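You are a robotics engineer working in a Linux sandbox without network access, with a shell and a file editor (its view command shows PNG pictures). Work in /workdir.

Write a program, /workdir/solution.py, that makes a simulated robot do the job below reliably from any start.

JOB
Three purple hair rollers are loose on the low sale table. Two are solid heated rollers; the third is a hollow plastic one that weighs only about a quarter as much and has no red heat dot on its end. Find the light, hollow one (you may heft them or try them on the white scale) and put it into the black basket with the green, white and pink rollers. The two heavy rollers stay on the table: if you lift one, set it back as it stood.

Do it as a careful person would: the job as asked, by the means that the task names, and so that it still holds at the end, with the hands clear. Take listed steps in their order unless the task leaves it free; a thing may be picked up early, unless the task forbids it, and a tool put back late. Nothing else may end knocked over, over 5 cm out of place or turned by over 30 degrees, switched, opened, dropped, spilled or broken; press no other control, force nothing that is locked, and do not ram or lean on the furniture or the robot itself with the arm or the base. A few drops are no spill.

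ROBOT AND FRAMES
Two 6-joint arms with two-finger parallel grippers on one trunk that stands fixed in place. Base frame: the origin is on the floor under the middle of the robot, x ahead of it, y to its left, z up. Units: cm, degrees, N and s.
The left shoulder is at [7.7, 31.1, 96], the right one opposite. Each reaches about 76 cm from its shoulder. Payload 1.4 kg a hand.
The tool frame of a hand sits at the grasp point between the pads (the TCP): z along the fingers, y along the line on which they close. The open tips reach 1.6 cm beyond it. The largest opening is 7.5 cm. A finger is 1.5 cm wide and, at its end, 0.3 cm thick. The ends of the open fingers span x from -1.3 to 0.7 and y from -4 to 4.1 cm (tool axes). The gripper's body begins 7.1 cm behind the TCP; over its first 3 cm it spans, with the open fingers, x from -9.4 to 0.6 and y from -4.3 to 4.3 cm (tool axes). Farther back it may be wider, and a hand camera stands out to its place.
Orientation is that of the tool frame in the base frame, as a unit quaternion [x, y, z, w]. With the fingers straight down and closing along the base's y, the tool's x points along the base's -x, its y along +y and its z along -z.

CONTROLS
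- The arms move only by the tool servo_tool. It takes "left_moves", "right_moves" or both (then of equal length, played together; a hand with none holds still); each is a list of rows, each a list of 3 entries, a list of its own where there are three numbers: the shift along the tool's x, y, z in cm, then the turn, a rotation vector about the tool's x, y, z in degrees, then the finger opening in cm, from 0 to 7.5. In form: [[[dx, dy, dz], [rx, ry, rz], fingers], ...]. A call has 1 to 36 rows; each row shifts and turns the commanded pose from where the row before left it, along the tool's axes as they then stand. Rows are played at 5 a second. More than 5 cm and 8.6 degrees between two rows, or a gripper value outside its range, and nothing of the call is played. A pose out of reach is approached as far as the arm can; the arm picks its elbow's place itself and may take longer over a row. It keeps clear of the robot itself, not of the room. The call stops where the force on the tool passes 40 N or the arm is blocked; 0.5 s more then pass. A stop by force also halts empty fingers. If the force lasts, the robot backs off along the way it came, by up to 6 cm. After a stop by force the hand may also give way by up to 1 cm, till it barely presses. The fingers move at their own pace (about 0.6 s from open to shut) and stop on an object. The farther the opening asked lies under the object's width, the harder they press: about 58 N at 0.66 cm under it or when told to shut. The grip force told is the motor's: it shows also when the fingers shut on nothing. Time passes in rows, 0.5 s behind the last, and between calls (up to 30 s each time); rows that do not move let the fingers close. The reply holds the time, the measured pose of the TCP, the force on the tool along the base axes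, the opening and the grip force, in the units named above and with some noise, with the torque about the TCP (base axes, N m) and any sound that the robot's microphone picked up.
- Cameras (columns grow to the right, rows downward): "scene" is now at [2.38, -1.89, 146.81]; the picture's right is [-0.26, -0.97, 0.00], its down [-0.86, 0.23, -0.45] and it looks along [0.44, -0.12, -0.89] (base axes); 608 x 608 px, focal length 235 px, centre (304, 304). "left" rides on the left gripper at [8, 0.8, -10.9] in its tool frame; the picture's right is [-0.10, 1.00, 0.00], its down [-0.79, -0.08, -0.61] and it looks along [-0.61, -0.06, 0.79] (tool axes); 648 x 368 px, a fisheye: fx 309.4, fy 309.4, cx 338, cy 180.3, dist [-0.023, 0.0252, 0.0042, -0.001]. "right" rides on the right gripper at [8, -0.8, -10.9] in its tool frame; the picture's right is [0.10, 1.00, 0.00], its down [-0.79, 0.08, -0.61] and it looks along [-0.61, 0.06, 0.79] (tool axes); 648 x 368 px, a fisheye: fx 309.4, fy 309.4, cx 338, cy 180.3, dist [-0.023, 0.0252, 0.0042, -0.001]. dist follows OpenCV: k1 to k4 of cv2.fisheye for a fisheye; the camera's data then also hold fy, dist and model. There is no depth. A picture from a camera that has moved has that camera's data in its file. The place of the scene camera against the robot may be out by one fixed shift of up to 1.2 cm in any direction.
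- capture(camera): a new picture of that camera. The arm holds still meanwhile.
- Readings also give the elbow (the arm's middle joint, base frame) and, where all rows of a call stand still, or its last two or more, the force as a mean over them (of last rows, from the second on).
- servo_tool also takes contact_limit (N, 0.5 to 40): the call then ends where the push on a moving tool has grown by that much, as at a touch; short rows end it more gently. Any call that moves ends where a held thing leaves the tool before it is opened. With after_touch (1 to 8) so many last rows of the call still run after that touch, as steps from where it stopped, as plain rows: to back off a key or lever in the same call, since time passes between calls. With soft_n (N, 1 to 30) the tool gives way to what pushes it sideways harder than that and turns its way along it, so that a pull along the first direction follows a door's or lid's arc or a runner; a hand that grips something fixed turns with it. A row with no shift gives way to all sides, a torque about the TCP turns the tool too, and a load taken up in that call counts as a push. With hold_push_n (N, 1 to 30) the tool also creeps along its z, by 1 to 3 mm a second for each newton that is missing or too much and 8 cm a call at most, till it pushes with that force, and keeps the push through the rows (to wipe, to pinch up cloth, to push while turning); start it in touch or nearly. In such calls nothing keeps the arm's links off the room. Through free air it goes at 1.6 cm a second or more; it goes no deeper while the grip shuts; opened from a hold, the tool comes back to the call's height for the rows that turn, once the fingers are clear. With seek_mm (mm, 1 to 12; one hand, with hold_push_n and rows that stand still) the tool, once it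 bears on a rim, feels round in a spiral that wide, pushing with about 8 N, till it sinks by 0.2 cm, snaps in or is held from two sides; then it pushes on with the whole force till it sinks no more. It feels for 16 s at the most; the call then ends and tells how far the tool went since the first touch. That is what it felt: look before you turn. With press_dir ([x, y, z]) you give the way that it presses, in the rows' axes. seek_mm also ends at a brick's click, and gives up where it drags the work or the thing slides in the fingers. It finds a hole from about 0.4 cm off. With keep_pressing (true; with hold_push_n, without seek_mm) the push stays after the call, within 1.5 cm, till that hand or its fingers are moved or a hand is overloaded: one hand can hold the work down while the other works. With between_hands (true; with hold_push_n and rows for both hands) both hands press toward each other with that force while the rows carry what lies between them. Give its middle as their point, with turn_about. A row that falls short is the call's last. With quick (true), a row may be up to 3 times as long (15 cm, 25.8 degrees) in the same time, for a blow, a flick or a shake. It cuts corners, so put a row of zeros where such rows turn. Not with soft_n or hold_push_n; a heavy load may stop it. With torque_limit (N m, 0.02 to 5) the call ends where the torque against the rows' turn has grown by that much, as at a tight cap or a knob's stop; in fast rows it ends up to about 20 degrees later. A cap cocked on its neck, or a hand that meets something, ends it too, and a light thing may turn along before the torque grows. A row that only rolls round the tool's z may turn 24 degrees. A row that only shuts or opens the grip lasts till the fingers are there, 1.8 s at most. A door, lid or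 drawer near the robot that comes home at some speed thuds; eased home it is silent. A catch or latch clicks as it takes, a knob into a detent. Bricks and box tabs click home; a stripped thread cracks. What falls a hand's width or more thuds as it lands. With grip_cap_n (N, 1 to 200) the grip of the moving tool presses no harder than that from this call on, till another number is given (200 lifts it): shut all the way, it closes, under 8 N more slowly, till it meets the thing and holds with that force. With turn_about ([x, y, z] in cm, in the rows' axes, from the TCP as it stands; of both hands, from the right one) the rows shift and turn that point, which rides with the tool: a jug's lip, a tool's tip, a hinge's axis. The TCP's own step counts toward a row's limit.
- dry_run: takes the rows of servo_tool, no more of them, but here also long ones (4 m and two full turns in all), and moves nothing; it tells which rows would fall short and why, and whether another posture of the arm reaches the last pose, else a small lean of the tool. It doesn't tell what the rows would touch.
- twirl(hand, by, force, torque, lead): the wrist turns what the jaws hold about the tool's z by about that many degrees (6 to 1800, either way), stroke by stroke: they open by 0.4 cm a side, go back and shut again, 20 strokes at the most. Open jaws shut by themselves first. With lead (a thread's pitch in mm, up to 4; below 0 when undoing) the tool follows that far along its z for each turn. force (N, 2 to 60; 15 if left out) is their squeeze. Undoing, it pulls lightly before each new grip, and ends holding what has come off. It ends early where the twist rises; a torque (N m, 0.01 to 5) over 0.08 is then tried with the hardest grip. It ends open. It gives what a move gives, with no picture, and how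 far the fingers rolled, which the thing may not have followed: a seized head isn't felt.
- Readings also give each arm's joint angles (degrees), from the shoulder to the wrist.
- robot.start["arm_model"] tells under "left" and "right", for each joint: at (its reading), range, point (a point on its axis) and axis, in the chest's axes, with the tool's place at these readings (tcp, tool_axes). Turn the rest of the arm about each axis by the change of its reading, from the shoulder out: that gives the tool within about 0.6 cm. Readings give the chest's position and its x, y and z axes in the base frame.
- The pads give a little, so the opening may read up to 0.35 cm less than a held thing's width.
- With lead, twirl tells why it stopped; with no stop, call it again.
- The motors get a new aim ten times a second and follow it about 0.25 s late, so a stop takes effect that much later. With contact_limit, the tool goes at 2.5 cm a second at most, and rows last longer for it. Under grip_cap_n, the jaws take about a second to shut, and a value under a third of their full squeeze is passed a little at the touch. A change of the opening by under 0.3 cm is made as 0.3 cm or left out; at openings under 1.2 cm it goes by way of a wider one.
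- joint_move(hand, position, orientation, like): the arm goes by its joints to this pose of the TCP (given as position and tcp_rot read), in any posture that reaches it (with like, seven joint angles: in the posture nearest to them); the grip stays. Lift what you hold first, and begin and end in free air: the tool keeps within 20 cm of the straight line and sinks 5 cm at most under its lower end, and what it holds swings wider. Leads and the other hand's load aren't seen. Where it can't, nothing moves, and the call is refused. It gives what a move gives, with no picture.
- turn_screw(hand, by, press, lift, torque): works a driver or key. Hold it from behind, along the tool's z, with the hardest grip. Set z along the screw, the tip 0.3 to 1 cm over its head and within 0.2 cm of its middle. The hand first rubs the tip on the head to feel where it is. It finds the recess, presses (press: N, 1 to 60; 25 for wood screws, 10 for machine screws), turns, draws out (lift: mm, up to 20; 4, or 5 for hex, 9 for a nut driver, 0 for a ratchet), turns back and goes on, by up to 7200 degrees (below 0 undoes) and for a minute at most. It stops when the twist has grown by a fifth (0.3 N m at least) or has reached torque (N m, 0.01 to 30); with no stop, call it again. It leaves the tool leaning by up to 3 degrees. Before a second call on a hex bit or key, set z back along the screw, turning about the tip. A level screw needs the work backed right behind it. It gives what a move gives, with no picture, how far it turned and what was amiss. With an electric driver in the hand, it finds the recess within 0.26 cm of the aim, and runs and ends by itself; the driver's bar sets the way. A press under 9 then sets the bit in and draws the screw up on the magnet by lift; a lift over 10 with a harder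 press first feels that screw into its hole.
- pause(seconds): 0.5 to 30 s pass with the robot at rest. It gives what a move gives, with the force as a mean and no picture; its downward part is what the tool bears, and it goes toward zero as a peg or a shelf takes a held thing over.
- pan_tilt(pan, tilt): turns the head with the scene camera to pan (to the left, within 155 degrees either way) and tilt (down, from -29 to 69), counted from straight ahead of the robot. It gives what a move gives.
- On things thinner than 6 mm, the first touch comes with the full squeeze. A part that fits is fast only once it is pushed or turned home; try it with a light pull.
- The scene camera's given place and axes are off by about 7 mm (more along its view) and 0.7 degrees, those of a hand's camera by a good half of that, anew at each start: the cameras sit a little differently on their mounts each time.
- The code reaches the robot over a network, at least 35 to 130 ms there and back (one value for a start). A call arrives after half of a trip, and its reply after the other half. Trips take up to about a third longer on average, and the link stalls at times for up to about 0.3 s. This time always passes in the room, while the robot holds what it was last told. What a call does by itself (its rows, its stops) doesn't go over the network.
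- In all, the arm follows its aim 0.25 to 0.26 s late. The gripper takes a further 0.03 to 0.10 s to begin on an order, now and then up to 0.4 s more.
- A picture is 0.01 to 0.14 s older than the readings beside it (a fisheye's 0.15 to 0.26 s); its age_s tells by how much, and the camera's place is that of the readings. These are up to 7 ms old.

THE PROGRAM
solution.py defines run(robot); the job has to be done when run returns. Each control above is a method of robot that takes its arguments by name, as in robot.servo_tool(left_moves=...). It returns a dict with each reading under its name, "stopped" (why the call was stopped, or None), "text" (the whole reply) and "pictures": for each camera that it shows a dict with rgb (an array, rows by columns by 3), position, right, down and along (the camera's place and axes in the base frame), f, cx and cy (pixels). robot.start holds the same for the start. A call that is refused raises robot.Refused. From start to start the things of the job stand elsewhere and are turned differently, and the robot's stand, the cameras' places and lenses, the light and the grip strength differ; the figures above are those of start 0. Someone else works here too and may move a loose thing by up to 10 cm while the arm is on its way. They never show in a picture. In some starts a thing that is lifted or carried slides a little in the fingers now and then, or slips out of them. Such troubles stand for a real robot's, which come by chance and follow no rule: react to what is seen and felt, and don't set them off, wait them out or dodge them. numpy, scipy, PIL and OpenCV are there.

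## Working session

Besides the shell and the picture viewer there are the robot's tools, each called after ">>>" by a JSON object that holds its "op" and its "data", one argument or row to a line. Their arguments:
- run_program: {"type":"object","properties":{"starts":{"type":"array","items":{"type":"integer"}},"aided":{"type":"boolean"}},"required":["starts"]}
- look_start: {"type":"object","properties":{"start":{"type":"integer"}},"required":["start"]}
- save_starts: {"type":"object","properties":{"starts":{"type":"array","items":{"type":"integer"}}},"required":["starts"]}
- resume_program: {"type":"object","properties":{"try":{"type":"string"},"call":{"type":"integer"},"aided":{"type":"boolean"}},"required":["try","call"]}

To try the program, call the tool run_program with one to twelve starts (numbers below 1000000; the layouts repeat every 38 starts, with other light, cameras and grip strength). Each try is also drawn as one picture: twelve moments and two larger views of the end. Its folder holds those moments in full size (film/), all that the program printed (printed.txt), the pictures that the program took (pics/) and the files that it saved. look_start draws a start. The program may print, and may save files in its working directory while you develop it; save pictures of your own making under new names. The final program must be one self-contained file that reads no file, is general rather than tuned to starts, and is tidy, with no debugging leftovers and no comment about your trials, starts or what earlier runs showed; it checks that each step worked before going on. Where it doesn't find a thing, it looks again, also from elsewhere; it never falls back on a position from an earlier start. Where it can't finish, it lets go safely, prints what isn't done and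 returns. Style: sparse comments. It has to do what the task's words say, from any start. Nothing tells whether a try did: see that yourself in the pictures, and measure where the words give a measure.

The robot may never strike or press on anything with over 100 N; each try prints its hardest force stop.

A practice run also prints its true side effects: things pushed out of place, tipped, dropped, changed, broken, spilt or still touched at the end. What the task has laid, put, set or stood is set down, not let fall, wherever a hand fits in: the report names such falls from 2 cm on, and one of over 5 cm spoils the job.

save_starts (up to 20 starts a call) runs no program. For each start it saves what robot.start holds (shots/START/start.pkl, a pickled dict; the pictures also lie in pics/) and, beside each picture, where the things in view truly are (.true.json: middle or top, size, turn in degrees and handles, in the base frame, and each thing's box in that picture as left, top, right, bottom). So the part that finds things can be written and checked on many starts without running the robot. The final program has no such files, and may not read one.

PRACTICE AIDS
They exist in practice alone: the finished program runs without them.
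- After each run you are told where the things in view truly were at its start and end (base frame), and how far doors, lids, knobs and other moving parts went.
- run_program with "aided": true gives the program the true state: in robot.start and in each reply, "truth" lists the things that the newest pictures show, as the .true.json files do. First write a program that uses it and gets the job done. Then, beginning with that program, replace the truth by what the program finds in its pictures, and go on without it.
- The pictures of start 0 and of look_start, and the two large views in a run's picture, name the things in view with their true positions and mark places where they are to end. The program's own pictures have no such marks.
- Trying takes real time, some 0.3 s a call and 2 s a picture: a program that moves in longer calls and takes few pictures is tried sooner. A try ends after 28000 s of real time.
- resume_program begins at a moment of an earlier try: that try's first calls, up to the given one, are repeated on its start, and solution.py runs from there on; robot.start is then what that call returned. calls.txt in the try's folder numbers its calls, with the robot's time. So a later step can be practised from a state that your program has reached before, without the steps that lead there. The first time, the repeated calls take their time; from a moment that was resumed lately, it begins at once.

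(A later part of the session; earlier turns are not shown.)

>>> {"op": "run_program", "data": {
  "starts": [2021,2022,2023,2024,2025,2026,2027,2028,2029,2031,2032,2033]
}}

```text
start 2021: the program ran to its end; ended at 162 s after 109 calls; force stops 0; side effects: none; picture: runs/028_start2021/film.png
truly, at the start (base frame, cm): hair roller middle [70.8, 2.9, 73.2], turned -22.0 degrees; roller basket middle [52.5, -16.3, 75.0], turned -178.0 degrees; heated roller middle [55.6, 11.3, 73.0], turned -179.0 degrees; heated roller middle [84.5, 4.9, 73.0], turned 146.0 degrees; hair roller middle [44.5, -13.1, 73.5], turned -178.0 degrees; hair roller middle [44.7, -20.1, 73.5], turned -178.0 degrees; hair roller middle [55.1, -12.8, 73.5], turned -178.0 degrees; hair roller middle [55.3, -19.8, 73.5], turned -178.0 degrees; hair roller middle [60.4, -12.6, 73.5], turned -178.0 degrees; hair roller middle [60.6, -19.6, 73.5], turned -178.0 degrees
truly, at the end (base frame, cm): hair roller middle [49.5, -16.4, 73.5], turned -87.0 degrees; roller basket middle [52.5, -16.3, 75.0], turned -178.0 degrees; heated roller middle [55.6, 11.3, 73.0], turned -179.0 degrees; heated roller middle [84.5, 4.9, 73.0], turned 146.0 degrees; hair roller middle [44.7, -20.1, 73.5], turned -178.0 degrees; hair roller middle [44.5, -13.1, 73.5], turned -178.0 degrees; hair roller middle [55.3, -19.8, 73.5], turned -178.0 degrees; hair net box middle [30.4, 63.9, 88.5], turned -5.0 degrees; hair net box middle [31.5, 63.9, 118.0], turned -2.0 degrees; hair roller middle [60.6, -19.6, 73.5], turned -178.0 degrees; hair roller middle [55.1, -12.8, 73.5], turned -178.0 degrees; hair clip box middle [19.5, 64.4, 86.7], turned -2.0 degrees; hair clip box middle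 [20.5, 64.0, 121.5], turned -1.0 degrees; hair roller middle [60.4, -12.6, 73.5], turned -178.0 degrees
truly, parts that move: dye scale tare button slides from 0 (shut) to 2 (open) mm: -0 at the start, -0 to -0 on the way, -0 at the end
Trying again: not where it was: hollow
Done: the hollow roller is in the basket.

start 2022: the program ran to its end; ended at 87 s after 58 calls; force stops 0; side effects: none; picture: runs/028_start2022/film.png
truly, at the start (base frame, cm): hair roller middle [67.7, 2.1, 73.2], turned 116.0 degrees; roller basket middle [68.3, -17.9, 75.0], turned 74.0 degrees; heated roller middle [56.5, 3.8, 73.0], turned 84.0 degrees; heated roller middle [79.4, 1.8, 73.0], turned -48.0 degrees; hair clip box middle [30.8, 62.8, 86.7], turned -5.0 degrees; hair net box middle [41.6, 61.7, 88.5], turned -8.0 degrees; perm rod box middle [18.8, 63.9, 85.0], turned -3.0 degrees; hair bead box middle [5.5, 65.1, 88.5], turned -8.0 degrees; hair roller middle [62.7, -24.6, 73.5], turned 74.0 degrees
truly, at the end (base frame, cm): hair roller middle [68.4, -14.9, 73.5], turned 104.0 degrees; roller basket middle [68.3, -17.9, 75.0], turned 74.0 degrees; heated roller middle [56.5, 3.8, 73.0], turned 84.0 degrees; heated roller middle [79.4, 1.8, 73.0], turned -48.0 degrees; hair net box middle [41.6, 61.7, 88.5], turned -8.0 degrees; hair net box middle [42.8, 61.6, 118.0], turned -5.0 degrees; hair clip box middle [30.8, 62.8, 86.7], turned -5.0 degrees; hair roller middle [62.7, -24.6, 73.5], turned 74.0 degrees; hair clip box middle [31.8, 62.3, 121.5], turned -4.0 degrees; hair roller middle [64.2, -19.5, 73.5], turned 74.0 degrees; hair roller middle [69.5, -26.5, 73.5], turned 74.0 degrees
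Trying again: not where it was: hollow
Done: the hollow roller is in the basket.

start 2023: the program ran to its end; ended at 73 s after 55 calls; force stops 0; side effects: none; picture: runs/028_start2023/film.png
truly, at the start (base frame, cm): hair roller middle [73.9, 16.0, 73.2], turned 179.0 degrees; roller basket middle [59.1, -6.5, 75.0], turned -3.0 degrees; heated roller middle [72.9, 10.2, 73.0], turned -81.0 degrees; heated roller middle [80.3, 12.8, 73.0], turned -71.0 degrees; hair clip box middle [21.9, 69.9, 86.7], turned 0.0 degrees; hair net box middle [32.8, 69.9, 88.5], turned -3.0 degrees; perm rod box middle [9.9, 70.0, 85.0], turned 2.0 degrees; hair net box middle [34.0, 69.9, 118.0], turned 0.0 degrees; hair roller middle [50.9, -9.6, 73.5], turned -3.0 degrees; hair roller middle [51.2, -2.6, 73.5], turned -3.0 degrees; hair roller middle [56.2, -9.9, 73.5], turned -3.0 degrees; hair roller middle [56.5, -2.9, 73.5], turned -3.0 degrees
truly, at the end (base frame, cm): hair roller middle [61.2, -5.7, 73.5], turned 137.0 degrees; roller basket middle [59.1, -6.5, 75.0], turned -3.0 degrees; heated roller middle [72.9, 10.2, 73.0], turned -81.0 degrees; heated roller middle [80.3, 12.8, 73.0], turned -71.0 degrees; hair net box middle [32.8, 69.9, 88.5], turned -3.0 degrees; hair net box middle [34.0, 69.9, 118.0], turned 0.0 degrees; hair roller middle [50.9, -9.6, 73.5], turned -3.0 degrees; hair clip box middle [21.9, 69.9, 86.7], turned 0.0 degrees; hair clip box middle [23.0, 69.6, 121.5], turned 2.0 degrees; hair roller middle [56.2, -9.9, 73.5], turned -3.0 degrees; hair roller middle [51.2, -2.6, 73.5], turned -3.0 degrees; hair roller middle [56.5, -2.9, 73.5], turned -3.0 degrees; perm rod box middle [10.8, 70.1, 119.7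], turned 2.0 degrees; perm rod box middle [9.9, 70.0, 85.0], turned 2.0 degrees; hair roller middle [66.8, -10.4, 73.5], turned -3.0 degrees
Done: the hollow roller is in the basket.

start 2024: the program ran to its end; ended at 127 s after 90 calls; force stops 0; side effects: none; picture: runs/028_start2024/film.png
truly, at the start (base frame, cm): hair roller middle [65.2, 6.4, 73.2], turned 111.0 degrees; roller basket middle [64.3, -14.1, 75.0], turned -107.0 degrees; heated roller middle [58.1, 6.1, 73.0], turned 121.0 degrees; heated roller middle [81.1, 10.4, 73.0], turned -141.0 degrees; hair clip box middle [26.9, 64.5, 86.7], turned -1.0 degrees; hair net box middle [37.8, 64.3, 88.5], turned -4.0 degrees; perm rod box middle [14.8, 64.7, 85.0], turned 2.0 degrees; hair net box middle [38.9, 64.3, 118.0], turned 0.0 degrees; hair bead box middle [1.5, 64.8, 88.5], turned -3.0 degrees; hair roller middle [58.6, -20.6, 73.5], turned -107.0 degrees; hair roller middle [61.8, -10.5, 73.5], turned -107.0 degrees
truly, at the end (base frame, cm): hair roller middle [63.1, -16.4, 73.5], turned -143.0 degrees; roller basket middle [64.3, -14.1, 75.0], turned -107.0 degrees; heated roller middle [58.1, 6.1, 73.0], turned 121.0 degrees; heated roller middle [81.1, 10.4, 73.0], turned -141.0 degrees
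truly, parts that move: dye scale tare button slides from 0 (shut) to 2 (open) mm: -0 at the start, -0 to -0 on the way, -0 at the end
Done: the hollow roller is in the basket.

start 2025: the program ran to its end; ended at 128 s after 101 calls; force stops 0; side effects: none; picture: runs/028_start2025/film.png
truly, at the start (base frame, cm): hair roller middle [64.8, 5.5, 73.2], turned -36.0 degrees; roller basket middle [62.7, -16.5, 75.0], turned -19.0 degrees; heated roller middle [56.5, 3.3, 73.0], turned 82.0 degrees; heated roller middle [77.5, 4.1, 73.0], turned 165.0 degrees; hair roller middle [54.0, -17.2, 73.5], turned -19.0 degrees; hair roller middle [56.3, -10.6, 73.5], turned -19.0 degrees; hair roller middle [59.0, -18.9, 73.5], turned -19.0 degrees; hair roller middle [61.3, -12.3, 73.5], turned -19.0 degrees
truly, at the end (base frame, cm): hair roller middle [65.0, -19.4, 73.5], turned -62.0 degrees; roller basket middle [62.7, -16.5, 75.0], turned -19.0 degrees; heated roller middle [56.5, 3.3, 73.0], turned 82.0 degrees; heated roller middle [77.5, 4.1, 73.0], turned 165.0 degrees; hair net box middle [35.1, 63.2, 88.5], turned -4.0 degrees; hair net box middle [36.2, 63.2, 118.0], turned -1.0 degrees; hair roller middle [54.0, -17.2, 73.5], turned -19.0 degrees; hair clip box middle [24.2, 63.5, 86.7], turned -1.0 degrees; hair clip box middle [25.3, 63.1, 121.5], turned 1.0 degrees; hair roller middle [59.0, -18.9, 73.5], turned -19.0 degrees
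Done: the hollow roller is in the basket.

start 2026: the program ran to its end; ended at 96 s after 63 calls; force stops 0; side effects: none; picture: runs/028_start2026/film.png
truly, at the start (base frame, cm): hair roller middle [65.5, 18.3, 73.2], turned 101.0 degrees; roller basket middle [53.9, -3.2, 75.0], turned -88.0 degrees; heated roller middle [55.8, 19.0, 73.0], turned -146.0 degrees; heated roller middle [74.4, 18.5, 73.0], turned -57.0 degrees; hair roller middle [50.6, -11.2, 73.5], turned -88.0 degrees; hair roller middle [50.3, -0.6, 73.5], turned -88.0 degrees; hair roller middle [50.2, 4.7, 73.5], turned -88.0 degrees; hair roller middle [57.6, -11.0, 73.5], turned -88.0 degrees; hair roller middle [57.3, -0.4, 73.5], turned -88.0 degrees; hair roller middle [57.2, 4.9, 73.5], turned -88.0 degrees
truly, at the end (base frame, cm): hair roller middle [54.8, -5.4, 73.5], turned 49.0 degrees; roller basket middle [53.8, -3.1, 75.0], turned -88.0 degrees; heated roller middle [55.8, 19.0, 73.0], turned -146.0 degrees; heated roller middle [74.4, 18.5, 73.0], turned -57.0 degrees; hair net box middle [25.4, 69.6, 88.5], turned 2.0 degrees; hair net box middle [26.6, 69.7, 118.0], turned 6.0 degrees; hair roller middle [50.6, -11.1, 73.5], turned -88.0 degrees; hair clip box middle [14.6, 68.6, 86.7], turned 5.0 degrees; hair clip box middle [15.7, 68.4, 121.5], turned 7.0 degrees; hair roller middle [57.6, -10.9, 73.5], turned -88.0 degrees; hair roller middle [50.3, -0.5, 73.5], turned -88.0 degrees; hair roller middle [57.2, -0.3, 73.5], turned -88.0 degrees; hair roller middle [50.1, 4.7, 73.5], turned -88.0 degrees; perm rod box middle [3.5, 67.8, 119.7], turned 7.0 degrees
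truly, parts that move: dye scale tare button slides from 0 (shut) to 2 (open) mm: -0 at the start, -0 to -0 on the way, -0 at the end
Trying again: not where it was: hollow
Done: the hollow roller is in the basket.

start 2027: the program ran to its end; ended at 96 s after 58 calls; force stops 0; side effects: none; picture: runs/028_start2027/film.png
truly, at the start (base frame, cm): hair roller middle [58.5, 1.6, 73.2], turned 68.0 degrees; roller basket middle [53.8, -15.3, 75.0], turned -170.0 degrees; heated roller middle [55.2, 10.7, 73.0], turned -176.0 degrees; heated roller middle [64.9, 7.7, 73.0], turned 20.0 degrees; hair roller middle [46.6, -20.1, 73.5], turned -170.0 degrees; hair roller middle [45.4, -13.2, 73.5], turned -170.0 degrees; hair roller middle [57.1, -18.3, 73.5], turned -170.0 degrees; hair roller middle [55.9, -11.4, 73.5], turned -170.0 degrees; hair roller middle [62.3, -17.4, 73.5], turned -170.0 degrees; hair roller middle [61.1, -10.5, 73.5], turned -170.0 degrees
truly, at the end (base frame, cm): hair roller middle [51.4, -15.8, 73.5], turned 45.0 degrees; roller basket middle [53.8, -15.3, 75.0], turned -170.0 degrees; heated roller middle [55.2, 10.7, 73.0], turned -176.0 degrees; heated roller middle [64.9, 7.7, 73.0], turned 20.0 degrees; hair roller middle [46.6, -20.1, 73.5], turned -170.0 degrees; hair net box middle [32.4, 62.4, 88.5], turned -5.0 degrees; hair net box middle [33.6, 62.4, 118.0], turned -2.0 degrees; hair roller middle [45.4, -13.2, 73.5], turned -170.0 degrees
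Trying again: not where it was: hollow
Done: the hollow roller is in the basket.

start 2028: the program ran to its end; ended at 131 s after 89 calls; force stops 0; side effects: none; picture: runs/028_start2028/film.png
truly, at the start (base frame, cm): hair roller middle [68.3, 3.1, 73.2], turned -61.0 degrees; roller basket middle [65.4, -12.6, 75.0], turned 179.0 degrees; heated roller middle [53.8, 7.9, 73.0], turned -125.0 degrees; heated roller middle [80.9, 5.4, 73.0], turned -106.0 degrees; hair roller middle [57.5, -16.0, 73.5], turned 179.0 degrees; hair roller middle [57.6, -9.0, 73.5], turned 179.0 degrees
truly, at the end (base frame, cm): hair roller middle [62.2, -12.7, 73.5], turned -65.0 degrees; roller basket middle [65.4, -12.6, 75.0], turned 179.0 degrees; heated roller middle [53.8, 7.9, 73.0], turned -125.0 degrees; heated roller middle [80.9, 5.4, 73.0], turned -106.0 degrees; hair net box middle [24.3, 62.5, 88.5], turned 1.0 degrees; hair net box middle [25.4, 62.6, 118.0], turned 4.0 degrees; hair roller middle [57.5, -16.0, 73.5], turned 179.0 degrees; hair roller middle [57.6, -9.0, 73.5], turned 179.0 degrees; hair clip box middle [13.4, 61.9, 86.7], turned 4.0 degrees; hair clip box middle [14.5, 61.5, 121.5], turned 5.0 degrees
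Done: the hollow roller is in the basket.

start 2029: the program ran to its end; ended at 71 s after 51 calls; force stops 0; side effects: none; picture: runs/028_start2029/film.png
truly, at the start (base frame, cm): hair roller middle [58.9, -4.6, 73.2], turned -81.0 degrees; roller basket middle [59.7, -22.2, 75.0], turned -1.0 degrees; heated roller middle [52.7, 8.0, 73.0], turned 165.0 degrees; heated roller middle [74.1, -1.4, 73.0], turned -48.0 degrees; hair roller middle [51.7, -25.5, 73.5], turned -1.0 degrees; hair roller middle [51.8, -18.6, 73.5], turned -1.0 degrees; hair roller middle [57.0, -25.6, 73.5], turned -1.0 degrees; hair roller middle [57.1, -18.6, 73.5], turned -1.0 degrees; hair roller middle [67.6, -25.8, 73.5], turned -1.0 degrees; hair roller middle [67.7, -18.8, 73.5], turned -1.0 degrees
truly, at the end (base frame, cm): hair roller middle [62.1, -22.2, 73.5], turned -72.0 degrees; roller basket middle [59.7, -22.2, 75.0], turned -1.0 degrees; heated roller middle [52.7, 8.0, 73.0], turned 165.0 degrees; heated roller middle [74.1, -1.4, 73.0], turned -48.0 degrees; hair net box middle [40.5, 62.6, 88.5], turned -8.0 degrees; hair roller middle [51.7, -25.5, 73.5], turned -1.0 degrees; hair net box middle [41.6, 62.5, 118.0], turned -5.0 degrees; hair clip box middle [29.7, 63.6, 86.7], turned -5.0 degrees; hair roller middle [51.8, -18.6, 73.5], turned -1.0 degrees; hair roller middle [57.0, -25.6, 73.5], turned -1.0 degrees; hair clip box middle [30.7, 63.1, 121.5], turned -3.0 degrees; hair roller middle [57.1, -18.6, 73.5], turned -1.0 degrees; perm rod box middle [18.6, 64.7, 119.7], turned -3.0 degrees; perm rod box middle [17.6, 64.6, 85.0], turned -3.0 degrees; hair roller middle [67.6, -25.8, 73.5], turned -1.0 degrees; hair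 roller middle [67.7, -18.8, 73.5], turned -1.0 degrees
Done: the hollow roller is in the basket.

start 2031: the program ran to its end; ended at 125 s after 89 calls; force stops 0; side effects: none; picture: runs/028_start2031/film.png
truly, at the start (base frame, cm): hair roller middle [68.9, -3.0, 73.2], turned -41.0 degrees; roller basket middle [65.0, -18.0, 75.0], turned -6.0 degrees; heated roller middle [54.4, 3.7, 73.0], turned -117.0 degrees; heated roller middle [79.6, -2.9, 73.0], turned 118.0 degrees; hair roller middle [56.7, -20.6, 73.5], turned -6.0 degrees; hair roller middle [57.4, -13.6, 73.5], turned -6.0 degrees; hair roller middle [61.9, -21.2, 73.5], turned -6.0 degrees; hair roller middle [62.7, -14.2, 73.5], turned -6.0 degrees
truly, at the end (base frame, cm): hair roller middle [67.8, -17.1, 73.5], turned -14.0 degrees; roller basket middle [65.0, -18.0, 75.0], turned -6.0 degrees; heated roller middle [54.4, 3.7, 73.0], turned -117.0 degrees; heated roller middle [79.6, -2.9, 73.0], turned 118.0 degrees; hair net box middle [39.5, 61.5, 88.5], turned -8.0 degrees; hair net box middle [40.6, 61.4, 118.0], turned -5.0 degrees; hair roller middle [56.7, -20.6, 73.5], turned -6.0 degrees; hair clip box middle [28.7, 62.6, 86.7], turned -5.0 degrees; hair clip box middle [29.7, 62.2, 121.5], turned -4.0 degrees; hair roller middle [61.9, -21.2, 73.5], turned -6.0 degrees; hair roller middle [57.4, -13.6, 73.5], turned -6.0 degrees
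Done: the hollow roller is in the basket.

start 2032: the program ran to its end; ended at 122 s after 89 calls; force stops 0; side effects: none; picture: runs/028_start2032/film.png
truly, at the start (base frame, cm): hair roller middle [69.8, 20.8, 73.2], turned 138.0 degrees; roller basket middle [64.6, -3.5, 75.0], turned -57.0 degrees; heated roller middle [59.1, 16.9, 73.0], turned 17.0 degrees; heated roller middle [76.9, 17.8, 73.0], turned 20.0 degrees; hair roller middle [57.3, 1.4, 73.5], turned -57.0 degrees; hair roller middle [60.2, -3.1, 73.5], turned -57.0 degrees
truly, at the end (base frame, cm): hair roller middle [65.4, -5.2, 73.5], turned 122.0 degrees; roller basket middle [64.6, -3.5, 75.0], turned -57.0 degrees; heated roller middle [59.1, 16.9, 73.0], turned 17.0 degrees; heated roller middle [76.9, 17.8, 73.0], turned 20.0 degrees; hair roller middle [57.3, 1.4, 73.5], turned -57.0 degrees; hair roller middle [63.2, 5.1, 73.5], turned -57.0 degrees
Done: the hollow roller is in the basket.

start 2033: the program ran to its end; ended at 89 s after 58 calls; force stops 0; side effects: none; picture: runs/028_start2033/film.png
truly, at the start (base frame, cm): hair roller middle [61.7, 19.6, 73.2], turned 145.0 degrees; roller basket middle [56.9, -7.1, 75.0], turned 96.0 degrees; heated roller middle [44.7, 13.4, 73.0], turned -135.0 degrees; heated roller middle [54.5, 22.8, 73.0], turned 173.0 degrees; hair net box middle [21.2, 70.1, 88.5], turned 4.0 degrees; hair clip box middle [10.4, 68.8, 86.7], turned 7.0 degrees; perm rod box middle [-1.6, 67.4, 85.0], turned 9.0 degrees; hair roller middle [53.7, -10.1, 73.5], turned 96.0 degrees; hair roller middle [54.3, -15.4, 73.5], turned 96.0 degrees; hair roller middle [52.6, 0.4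, 73.5], turned 96.0 degrees; hair roller middle [60.7, -9.4, 73.5], turned 96.0 degrees; hair roller middle [61.3, -14.6, 73.5], turned 96.0 degrees; hair roller middle [59.6, 1.2, 73.5], turned 96.0 degrees
truly, at the end (base frame, cm): hair roller middle [54.9, -4.5, 73.5], turned 105.0 degrees; roller basket middle [56.9, -7.1, 75.0], turned 96.0 degrees; heated roller middle [44.7, 13.4, 73.0], turned -135.0 degrees; heated roller middle [54.5, 22.8, 73.0], turned 173.0 degrees; hair roller middle [54.3, -15.4, 73.5], turned 96.0 degrees; hair roller middle [53.7, -10.1, 73.5], turned 96.0 degrees; hair roller middle [61.3, -14.6, 73.5], turned 96.0 degrees; hair roller middle [52.6, 0.4, 73.5], turned 96.0 degrees
Trying again: not where it was: hollow
Done: the hollow roller is in the basket.
```

View /workdir/runs/028_start2026/film.png

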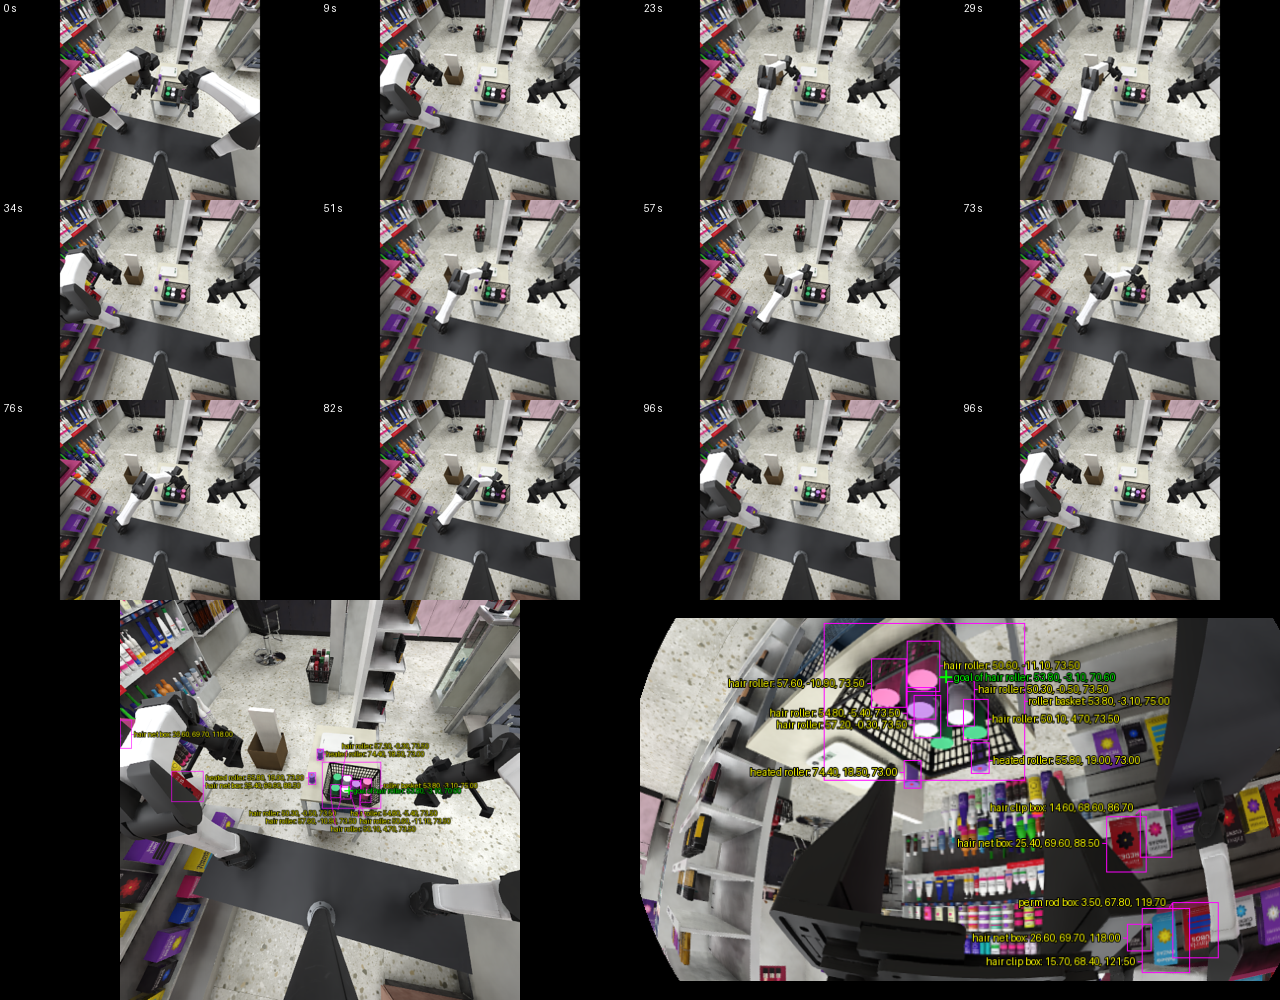

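>>> {"op": "run_program", "data": {
  "starts": [2034,2035,2036,2037,2038,2039,2040,2041,2042,2043,2044,2045]
}}

```text
start 2034: the program ran to its end; ended at 67 s after 51 calls; force stops 0; side effects: none; picture: runs/029_start2034/film.png
truly, at the start (base frame, cm): hair roller middle [57.5, 7.9, 73.2], turned -63.0 degrees; roller basket middle [59.4, -8.5, 75.0], turned -3.0 degrees; heated roller middle [49.8, 12.7, 73.0], turned -141.0 degrees; heated roller middle [79.8, 17.6, 73.0], turned -31.0 degrees; hair roller middle [51.2, -11.5, 73.5], turned -3.0 degrees; hair roller middle [51.6, -4.5, 73.5], turned -3.0 degrees; hair roller middle [56.5, -11.8, 73.5], turned -3.0 degrees; hair roller middle [56.9, -4.8, 73.5], turned -3.0 degrees; hair roller middle [67.1, -12.4, 73.5], turned -3.0 degrees
truly, at the end (base frame, cm): hair roller middle [61.2, -8.2, 73.5], turned -61.0 degrees; roller basket middle [59.4, -8.5, 75.0], turned -3.0 degrees; heated roller middle [49.8, 12.7, 73.0], turned -141.0 degrees; heated roller middle [79.8, 17.6, 73.0], turned -31.0 degrees; hair roller middle [51.2, -11.5, 73.5], turned -3.0 degrees; hair net box middle [28.9, 67.2, 118.0], turned 5.0 degrees; hair roller middle [56.5, -11.8, 73.5], turned -3.0 degrees; hair net box middle [27.7, 67.1, 88.5], turned 1.0 degrees
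truly, parts that move: dye scale tare button slides from 0 (shut) to 2 (open) mm: -0 at the start, -0 to -0 on the way, -0 at the end
Done: the hollow roller is in the basket.

start 2035: the program ran to its end; ended at 136 s after 96 calls; force stops 0; side effects: none; picture: runs/029_start2035/film.png
truly, at the start (base frame, cm): hair roller middle [66.2, 12.1, 73.2], turned 155.0 degrees; roller basket middle [64.0, -13.4, 75.0], turned 10.0 degrees; heated roller middle [58.6, 13.5, 73.0], turned 157.0 degrees; heated roller middle [80.1, 6.8, 73.0], turned -153.0 degrees; hair clip box middle [27.0, 66.1, 86.7], turned -2.0 degrees; hair net box middle [37.9, 65.7, 88.5], turned -5.0 degrees; perm rod box middle [15.0, 66.5, 85.0], turned 0.0 degrees; hair net box middle [39.1, 65.7, 118.0], turned -1.0 degrees; hair bead box middle [1.6, 66.9, 88.5], turned -4.0 degrees; hair roller middle [55.5, -11.3, 73.5], turned 10.0 degrees; hair roller middle [56.7, -18.2, 73.5], turned 10.0 degrees; hair roller middle [60.7, -10.4, 73.5], turned 10.0 degrees; hair roller middle [61.9, -17.3, 73.5], turned 10.0 degrees
truly, at the end (base frame, cm): hair roller middle [67.0, -12.7, 73.5], turned -153.0 degrees; roller basket middle [64.0, -13.4, 75.0], turned 10.0 degrees; heated roller middle [58.6, 13.5, 73.0], turned 157.0 degrees; heated roller middle [80.1, 6.8, 73.0], turned -153.0 degrees; hair roller middle [56.7, -18.2, 73.5], turned 10.0 degrees; hair net box middle [37.9, 65.7, 88.5], turned -5.0 degrees; hair net box middle [39.1, 65.7, 118.0], turned -1.0 degrees; hair roller middle [55.5, -11.3, 73.5], turned 10.0 degrees; hair clip box middle [27.0, 66.1, 86.7], turned -2.0 degrees; hair clip box middle [28.1, 65.7, 121.5], turned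 0.0 degrees; hair roller middle [61.9, -17.3, 73.5], turned 10.0 degrees; hair roller middle [60.7, -10.4, 73.5], turned 10.0 degrees
Trying again: not where it was: hollow
Done: the hollow roller is in the basket.

start 2036: the program ran to its end; ended at 71 s after 51 calls; force stops 0; side effects: none; picture: runs/029_start2036/film.png
truly, at the start (base frame, cm): hair roller middle [57.9, 13.2, 73.2], turned -72.0 degrees; roller basket middle [54.5, -10.8, 75.0], turned -69.0 degrees; heated roller middle [45.7, 12.6, 73.0], turned -169.0 degrees; heated roller middle [64.0, 17.3, 73.0], turned 170.0 degrees; hair net box middle [21.4, 64.5, 88.5], turned 2.0 degrees; hair clip box middle [10.6, 63.5, 86.7], turned 5.0 degrees; hair roller middle [48.3, -4.7, 73.5], turned -69.0 degrees; hair roller middle [50.3, -9.6, 73.5], turned -69.0 degrees; perm rod box middle [-1.4, 62.4, 85.0], turned 8.0 degrees; hair roller middle [54.2, -19.4, 73.5], turned -69.0 degrees; hair roller middle [54.9, -2.1, 73.5], turned -69.0 degrees; hair roller middle [56.8, -7.0, 73.5], turned -69.0 degrees; hair roller middle [60.7, -16.9, 73.5], turned -69.0 degrees; hair bead box middle [-14.7, 61.1, 88.5], turned 3.0 degrees
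truly, at the end (base frame, cm): hair roller middle [55.1, -13.0, 73.5], turned -94.0 degrees; roller basket middle [54.5, -10.8, 75.0], turned -69.0 degrees; heated roller middle [45.7, 12.6, 73.0], turned -169.0 degrees; heated roller middle [64.0, 17.3, 73.0], turned 170.0 degrees; hair roller middle [54.2, -19.4, 73.5], turned -69.0 degrees; hair net box middle [22.6, 64.6, 118.0], turned 6.0 degrees; hair roller middle [50.2, -9.6, 73.5], turned -68.0 degrees; hair net box middle [21.4, 64.5, 88.5], turned 2.0 degrees; hair roller middle [60.7, -16.9, 73.5], turned -69.0 degrees; hair roller middle [48.3, -4.7, 73.5], turned -69.0 degrees
truly, parts that move: dye scale tare button slides from 0 (shut) to 2 (open) mm: -0 at the start, -0 to -0 on the way, -0 at the end
Done: the hollow roller is in the basket.

start 2037: the program ran to its end; ended at 146 s after 111 calls; force stops 0; side effects: none; picture: runs/029_start2037/film.png
truly, at the start (base frame, cm): hair roller middle [75.1, 6.3, 73.2], turned 41.0 degrees; roller basket middle [70.3, -18.2, 75.0], turned -6.0 degrees; heated roller middle [63.1, -3.2, 73.0], turned 42.0 degrees; heated roller middle [89.4, 4.8, 73.0], turned 104.0 degrees; hair roller middle [62.0, -20.9, 73.5], turned -6.0 degrees; hair roller middle [62.7, -13.9, 73.5], turned -6.0 degrees
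truly, at the end (base frame, cm): hair roller middle [73.3, -18.8, 73.5], turned 20.0 degrees; roller basket middle [70.3, -18.2, 75.0], turned -6.0 degrees; heated roller middle [63.1, -3.2, 73.0], turned 42.0 degrees; heated roller middle [89.4, 4.8, 73.0], turned 104.0 degrees; hair net box middle [40.0, 61.6, 118.0], turned -5.0 degrees; hair net box middle [38.9, 61.7, 88.5], turned -8.0 degrees; hair clip box middle [29.1, 62.3, 121.5], turned -4.0 degrees; hair clip box middle [28.0, 62.8, 86.7], turned -5.0 degrees
truly, parts that move: dye scale tare button slides from 0 (shut) to 2 (open) mm: -0 at the start, -0 to -0 on the way, -0 at the end
Trying again: not where it was: basket
Trying again: not where it was: basket
Done: the hollow roller is in the basket.

start 2038: the program ran to its end; ended at 127 s after 90 calls; force stops 0; side effects: none; picture: runs/029_start2038/film.png
truly, at the start (base frame, cm): hair roller middle [72.2, 15.2, 73.2], turned 2.0 degrees; roller basket middle [53.5, -13.1, 75.0], turned -87.0 degrees; heated roller middle [56.8, 10.3, 73.0], turned -62.0 degrees; heated roller middle [71.5, 8.4, 73.0], turned -137.0 degrees; hair roller middle [49.9, -10.6, 73.5], turned -87.0 degrees; hair roller middle [49.6, -5.3, 73.5], turned -87.0 degrees; hair roller middle [50.5, -21.1, 73.5], turned -87.0 degrees; hair roller middle [56.9, -10.2, 73.5], turned -87.0 degrees; hair roller middle [56.6, -4.9, 73.5], turned -87.0 degrees; hair roller middle [57.5, -20.8, 73.5], turned -87.0 degrees
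truly, at the end (base frame, cm): hair roller middle [53.6, -15.6, 73.5], turned 106.0 degrees; roller basket middle [53.5, -13.1, 75.0], turned -87.0 degrees; heated roller middle [56.8, 10.3, 73.0], turned -62.0 degrees; heated roller middle [71.5, 8.4, 73.0], turned -137.0 degrees; hair roller middle [50.5, -21.1, 73.5], turned -87.0 degrees; hair net box middle [29.8, 66.9, 118.0], turned 1.0 degrees; hair net box middle [28.7, 66.9, 88.5], turned -2.0 degrees; hair roller middle [57.5, -20.8, 73.5], turned -87.0 degrees; hair roller middle [49.9, -10.6, 73.5], turned -87.0 degrees; hair clip box middle [17.8, 66.8, 86.7], turned 1.0 degrees; hair clip box middle [18.9, 66.4, 121.5], turned 3.0 degrees; hair roller middle [49.6, -5.3, 73.5], turned -87.0 degrees; hair roller middle [56.9, -10.2, 73.5], turned -87.0 degrees; hair roller middle [56.6, -4.9, 73.5], turned -87.0 degrees
Done: the hollow roller is in the basket.

start 2039: the program ran to its end; ended at 125 s after 90 calls; force stops 0; side effects: none; picture: runs/029_start2039/film.png
truly, at the start (base frame, cm): hair roller middle [62.1, 9.0, 73.2], turned -168.0 degrees; roller basket middle [52.1, -18.2, 75.0], turned 177.0 degrees; heated roller middle [51.7, 4.3, 73.0], turned 28.0 degrees; heated roller middle [71.1, 7.7, 73.0], turned 148.0 degrees; hair roller middle [44.0, -21.3, 73.5], turned 177.0 degrees; hair roller middle [44.4, -14.3, 73.5], turned 177.0 degrees; hair roller middle [54.6, -21.8, 73.5], turned 177.0 degrees; hair roller middle [54.9, -14.8, 73.5], turned 177.0 degrees; hair roller middle [59.9, -22.1, 73.5], turned 177.0 degrees; hair roller middle [60.2, -15.1, 73.5], turned 177.0 degrees
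truly, at the end (base frame, cm): hair roller middle [49.3, -18.0, 73.5], turned 37.0 degrees; roller basket middle [52.1, -18.2, 75.0], turned 177.0 degrees; heated roller middle [51.7, 4.3, 73.0], turned 28.0 degrees; heated roller middle [71.1, 7.7, 73.0], turned 148.0 degrees; hair roller middle [44.0, -21.3, 73.5], turned 177.0 degrees; hair roller middle [44.4, -14.3, 73.5], turned 177.0 degrees; hair roller middle [54.6, -21.8, 73.5], turned 177.0 degrees; hair net box middle [26.0, 62.6, 118.0], turned 3.0 degrees; hair net box middle [24.9, 62.5, 88.5], turned 0.0 degrees; hair roller middle [59.9, -22.1, 73.5], turned 177.0 degrees; hair roller middle [54.9, -14.8, 73.5], turned 177.0 degrees; hair clip box middle [15.1, 61.7, 121.5], turned 5.0 degrees; hair clip box middle [14.0, 62.0, 86.7], turned 3.0 degrees; hair roller middle [60.2, -15.1, 73.5], turned 177.0 degrees
truly, parts that move: dye scale tare button slides from 0 (shut) to 2 (open) mm: -0 at the start, -0 to -0 on the way, -0 at the end
Done: the hollow roller is in the basket.

start 2040: the program ran to its end; ended at 119 s after 89 calls; force stops 0; side effects: none; picture: runs/029_start2040/film.png
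truly, at the start (base frame, cm): hair roller middle [63.8, 3.1, 73.2], turned -107.0 degrees; roller basket middle [64.2, -16.3, 75.0], turned 74.0 degrees; heated roller middle [70.5, 6.6, 73.0], turned -73.0 degrees; heated roller middle [77.9, 9.0, 73.0], turned 160.0 degrees; hair roller middle [58.7, -23.0, 73.5], turned 74.0 degrees; hair roller middle [60.1, -17.9, 73.5], turned 74.0 degrees; hair roller middle [62.9, -7.7, 73.5], turned 74.0 degrees
truly, at the end (base frame, cm): hair roller middle [64.1, -13.7, 73.5], turned -64.0 degrees; roller basket middle [64.2, -16.3, 75.0], turned 74.0 degrees; heated roller middle [70.5, 6.6, 73.0], turned -73.0 degrees; heated roller middle [77.9, 9.0, 73.0], turned 160.0 degrees; hair net box middle [40.6, 63.9, 88.5], turned -7.0 degrees; hair net box middle [41.8, 63.8, 118.0], turned -4.0 degrees; hair clip box middle [29.7, 64.7, 86.7], turned -4.0 degrees; hair roller middle [58.7, -23.0, 73.5], turned 74.0 degrees; hair clip box middle [30.8, 64.3, 121.5], turned -3.0 degrees; hair roller middle [60.1, -17.9, 73.5], turned 74.0 degrees; hair roller middle [65.4, -24.9, 73.5], turned 74.0 degrees; perm rod box middle [18.7, 65.7, 119.7], turned -3.0 degrees; perm rod box middle [17.7, 65.6, 85.0], turned -2.0 degrees; hair roller middle [66.8, -19.8, 73.5], turned 74.0 degrees
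Done: the hollow roller is in the basket.

start 2041: the program ran to its end; ended at 156 s after 102 calls; force stops 0; side effects: none; picture: runs/029_start2041/film.png
truly, at the start (base frame, cm): hair roller middle [69.4, 6.7, 73.2], turned -83.0 degrees; roller basket middle [60.1, -13.4, 75.0], turned -3.0 degrees; heated roller middle [58.7, 2.3, 73.0], turned -96.0 degrees; heated roller middle [76.1, 5.1, 73.0], turned 145.0 degrees; hair clip box middle [27.5, 64.7, 86.7], turned -2.0 degrees; hair net box middle [38.4, 64.2, 88.5], turned -5.0 degrees; perm rod box middle [15.5, 65.2, 85.0], turned 0.0 degrees; hair bead box middle [2.1, 65.7, 88.5], turned -5.0 degrees; hair roller middle [52.3, -9.5, 73.5], turned -3.0 degrees; hair roller middle [52.0, -16.5, 73.5], turned -3.0 degrees; hair roller middle [57.6, -9.8, 73.5], turned -3.0 degrees; hair roller middle [57.3, -16.8, 73.5], turned -3.0 degrees
truly, at the end (base frame, cm): hair roller middle [62.9, -13.5, 73.5], turned -82.0 degrees; roller basket middle [60.1, -13.4, 75.0], turned -3.0 degrees; heated roller middle [58.7, 2.3, 73.0], turned -96.0 degrees; heated roller middle [76.1, 5.1, 73.0], turned 145.0 degrees; hair net box middle [39.5, 64.1, 118.0], turned -2.0 degrees; hair roller middle [52.0, -16.5, 73.5], turned -3.0 degrees; hair net box middle [38.4, 64.2, 88.5], turned -5.0 degrees; hair clip box middle [28.6, 64.3, 121.5], turned -1.0 degrees; hair clip box middle [27.5, 64.7, 86.7], turned -2.0 degrees; hair roller middle [57.3, -16.8, 73.5], turned -3.0 degrees; hair roller middle [52.3, -9.5, 73.5], turned -3.0 degrees
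Trying again: not where it was: hollow
Done: the hollow roller is in the basket.

start 2042: the program ran to its end; ended at 75 s after 52 calls; force stops 0; side effects: none; picture: runs/029_start2042/film.png
truly, at the start (base frame, cm): hair roller middle [66.7, -47.7, 73.2], turned 78.0 degrees; roller basket middle [38.9, -56.1, 75.0], turned 83.0 degrees; heated roller middle [44.5, -30.9, 73.0], turned 108.0 degrees; heated roller middle [74.2, -57.6, 73.0], turned 19.0 degrees; hair roller middle [36.4, -47.8, 73.5], turned 83.0 degrees; hair roller middle [43.4, -48.7, 73.5], turned 83.0 degrees; hair roller middle [35.1, -58.3, 73.5], turned 83.0 degrees; hair roller middle [42.0, -59.2, 73.5], turned 83.0 degrees; hair roller middle [34.4, -63.6, 73.5], turned 83.0 degrees
truly, at the end (base frame, cm): hair roller middle [39.1, -53.4, 73.5], turned 9.0 degrees; roller basket middle [38.9, -56.1, 75.0], turned 83.0 degrees; heated roller middle [44.5, -30.9, 73.0], turned 108.0 degrees; heated roller middle [74.2, -57.6, 73.0], turned 19.0 degrees; hair roller middle [35.1, -58.3, 73.5], turned 83.0 degrees; hair roller middle [34.4, -63.6, 73.5], turned 83.0 degrees; hair roller middle [36.4, -47.8, 73.5], turned 83.0 degrees; hair roller middle [42.0, -59.2, 73.5], turned 83.0 degrees; hair roller middle [41.4, -64.5, 73.5], turned 83.0 degrees; hair roller middle [43.4, -48.7, 73.5], turned 83.0 degrees; perm rod box middle [56.5, 40.2, 85.0], turned -45.0 degrees; hair clip box middle [64.7, 31.3, 86.7], turned -47.0 degrees; hair clip box middle [65.1, 30.3, 121.5], turned -46.0 degrees; hair net box middle [72.0, 23.3, 88.5], turned -50.0 degrees; hair net box middle [72.8, 22.4, 118.0], turned -47.0 degrees
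truly, parts that move: dye scale tare button slides from 0 (shut) to 2 (open) mm: -0 at the start, -0 to -0 on the way, -0 at the end
Done: the hollow roller is in the basket.

start 2043: the program ran to its end; ended at 102 s after 64 calls; force stops 0; side effects: none; picture: runs/029_start2043/film.png
truly, at the start (base frame, cm): hair roller middle [67.5, 13.4, 73.2], turned 78.0 degrees; roller basket middle [48.3, -10.3, 75.0], turned -105.0 degrees; heated roller middle [38.2, 14.8, 73.0], turned 113.0 degrees; heated roller middle [73.4, 14.9, 73.0], turned -4.0 degrees; hair roller middle [42.9, -17.0, 73.5], turned -105.0 degrees; hair roller middle [46.9, -1.7, 73.5], turned -105.0 degrees; hair roller middle [45.6, -6.8, 73.5], turned -105.0 degrees; hair roller middle [49.6, -18.8, 73.5], turned -105.0 degrees; hair roller middle [53.7, -3.4, 73.5], turned -105.0 degrees; hair roller middle [52.3, -8.6, 73.5], turned -105.0 degrees
truly, at the end (base frame, cm): hair roller middle [45.4, -12.3, 73.5], turned 7.0 degrees; roller basket middle [48.3, -10.3, 75.0], turned -105.0 degrees; heated roller middle [38.2, 14.8, 73.0], turned 113.0 degrees; heated roller middle [73.4, 14.9, 73.0], turned -4.0 degrees; hair roller middle [46.9, -1.7, 73.5], turned -105.0 degrees; hair roller middle [42.9, -17.1, 73.5], turned -105.0 degrees; hair roller middle [45.6, -6.8, 73.5], turned -105.0 degrees; hair roller middle [53.7, -3.4, 73.5], turned -105.0 degrees; hair roller middle [49.6, -18.8, 73.5], turned -105.0 degrees
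truly, parts that move: dye scale tare button slides from 0 (shut) to 2 (open) mm: -0 at the start, -0 to -0 on the way, -0 at the end
Trying again: not where it was: hollow
Done: the hollow roller is in the basket.

start 2044: the program ran to its end; ended at 72 s after 51 calls; force stops 0; side effects: none; picture: runs/029_start2044/film.png
truly, at the start (base frame, cm): hair roller middle [61.7, 9.4, 73.2], turned 74.0 degrees; roller basket middle [54.8, -17.7, 75.0], turned 162.0 degrees; heated roller middle [50.5, 8.2, 73.0], turned -69.0 degrees; heated roller middle [71.9, 3.6, 73.0], turned -28.0 degrees; hair clip box middle [27.6, 67.1, 86.7], turned -6.0 degrees; hair net box middle [38.5, 65.9, 88.5], turned -9.0 degrees; perm rod box middle [15.6, 68.4, 85.0], turned -4.0 degrees; hair roller middle [46.2, -18.6, 73.5], turned 162.0 degrees; hair net box middle [39.6, 65.8, 118.0], turned -6.0 degrees; hair roller middle [48.4, -11.9, 73.5], turned 162.0 degrees; hair bead box middle [2.4, 69.7, 88.5], turned -8.0 degrees; hair roller middle [56.3, -21.9, 73.5], turned 162.0 degrees; hair roller middle [58.5, -15.2, 73.5], turned 162.0 degrees; hair roller middle [61.4, -23.5, 73.5], turned 162.0 degrees; hair roller middle [63.5, -16.8, 73.5], turned 162.0 degrees
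truly, at the end (base frame, cm): hair roller middle [52.1, -16.8, 73.5], turned 27.0 degrees; roller basket middle [54.8, -17.7, 75.0], turned 162.0 degrees; heated roller middle [50.5, 8.2, 73.0], turned -69.0 degrees; heated roller middle [71.9, 3.6, 73.0], turned -28.0 degrees; hair roller middle [46.2, -18.6, 73.5], turned 162.0 degrees; hair roller middle [56.3, -21.9, 73.5], turned 162.0 degrees
truly, parts that move: dye scale tare button slides from 0 (shut) to 2 (open) mm: -0 at the start, -0 to -0 on the way, -0 at the end
Done: the hollow roller is in the basket.

start 2045: the program ran to its end; ended at 118 s after 89 calls; force stops 0; side effects: none; picture: runs/029_start2045/film.png
truly, at the start (base frame, cm): hair roller middle [73.0, 12.1, 73.2], turned 94.0 degrees; roller basket middle [60.7, -10.9, 75.0], turned -3.0 degrees; heated roller middle [65.7, 11.8, 73.0], turned -102.0 degrees; heated roller middle [86.2, 10.0, 73.0], turned 146.0 degrees; hair clip box middle [24.5, 65.7, 86.7], turned -3.0 degrees; hair net box middle [35.4, 65.0, 88.5], turned -6.0 degrees; perm rod box middle [12.5, 66.5, 85.0], turned -1.0 degrees; hair net box middle [36.5, 65.0, 118.0], turned -3.0 degrees; hair roller middle [52.9, -7.0, 73.5], turned -3.0 degrees; hair roller middle [52.6, -14.0, 73.5], turned -3.0 degrees; hair roller middle [58.2, -7.3, 73.5], turned -3.0 degrees; hair roller middle [57.9, -14.3, 73.5], turned -3.0 degrees
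truly, at the end (base frame, cm): hair roller middle [63.2, -12.6, 73.5], turned 39.0 degrees; roller basket middle [60.7, -10.9, 75.0], turned -3.0 degrees; heated roller middle [65.7, 11.8, 73.0], turned -102.0 degrees; heated roller middle [86.2, 10.0, 73.0], turned 146.0 degrees; hair net box middle [35.4, 65.0, 88.5], turned -6.0 degrees; hair net box middle [36.5, 65.0, 118.0], turned -3.0 degrees; hair clip box middle [24.5, 65.7, 86.7], turned -3.0 degrees; hair roller middle [52.6, -14.0, 73.5], turned -3.0 degrees; hair clip box middle [25.6, 65.3, 121.5], turned -2.0 degrees; hair roller middle [57.9, -14.3, 73.5], turned -3.0 degrees; hair roller middle [52.9, -7.0, 73.5], turned -3.0 degrees; perm rod box middle [13.4, 66.6, 119.7], turned -2.0 degrees; hair roller middle [58.2, -7.3, 73.5], turned -3.0 degrees; perm rod box middle [12.5, 66.5, 85.0], turned -1.0 degrees
Done: the hollow roller is in the basket.
```

```bash
cd /workdir/runs/029_start2037; cut -c1-110 calls.txt | sed -n 58,100p; ls pics | grep png | sed -n 38,70p | tr '\n' ' '
```

```text
58 87.7 s capture
59 88.0 s capture
60 88.2 s capture
61 91.8 s servo_tool
62 94.3 s servo_tool
63 94.4 s capture
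64 102.4 s servo_tool
65 102.5 s capture
66 102.8 s capture
67 103.0 s capture
68 105.5 s servo_tool
69 105.6 s capture
70 108.1 s servo_tool
71 108.2 s capture
72 108.4 s capture
73 108.6 s capture
74 109.2 s capture
75 111.5 s servo_tool
76 111.6 s capture
77 111.8 s capture
78 112.1 s capture
79 114.3 s servo_tool
80 114.4 s capture
81 118.0 s servo_tool
82 118.1 s capture
83 118.3 s capture
84 118.4 s capture
85 119.1 s capture
86 121.3 s servo_tool
87 121.5 s capture
88 121.7 s capture
89 121.9 s capture
90 124.5 s servo_tool
91 124.6 s capture
92 124.8 s capture
93 125.0 s capture
94 128.0 s servo_tool
95 128.1 s capture
96 128.3 s capture
97 128.6 s capture
98 131.5 s servo_tool
99 131.6 s capture
100 131.8 s capture
062_right.png 063_scene.png 064_left.png 066_right.png 067_scene.png 068_left.png 072_right.png 075_right.png 076_scene.png 077_left.png 079_right.png 081_scene.png 082_left.png 083_right.png 084_right.png 086_right.png 087_scene.png 088_left.png 090_right.png 093_scene.png 094_left.png 095_right.png 096_right.png 098_right.png 099_scene.png 100_left.png 102_right.png 103_scene.png 104_left.png 106_right.png 107_scene.png 108_left.png 110_right.png 
```

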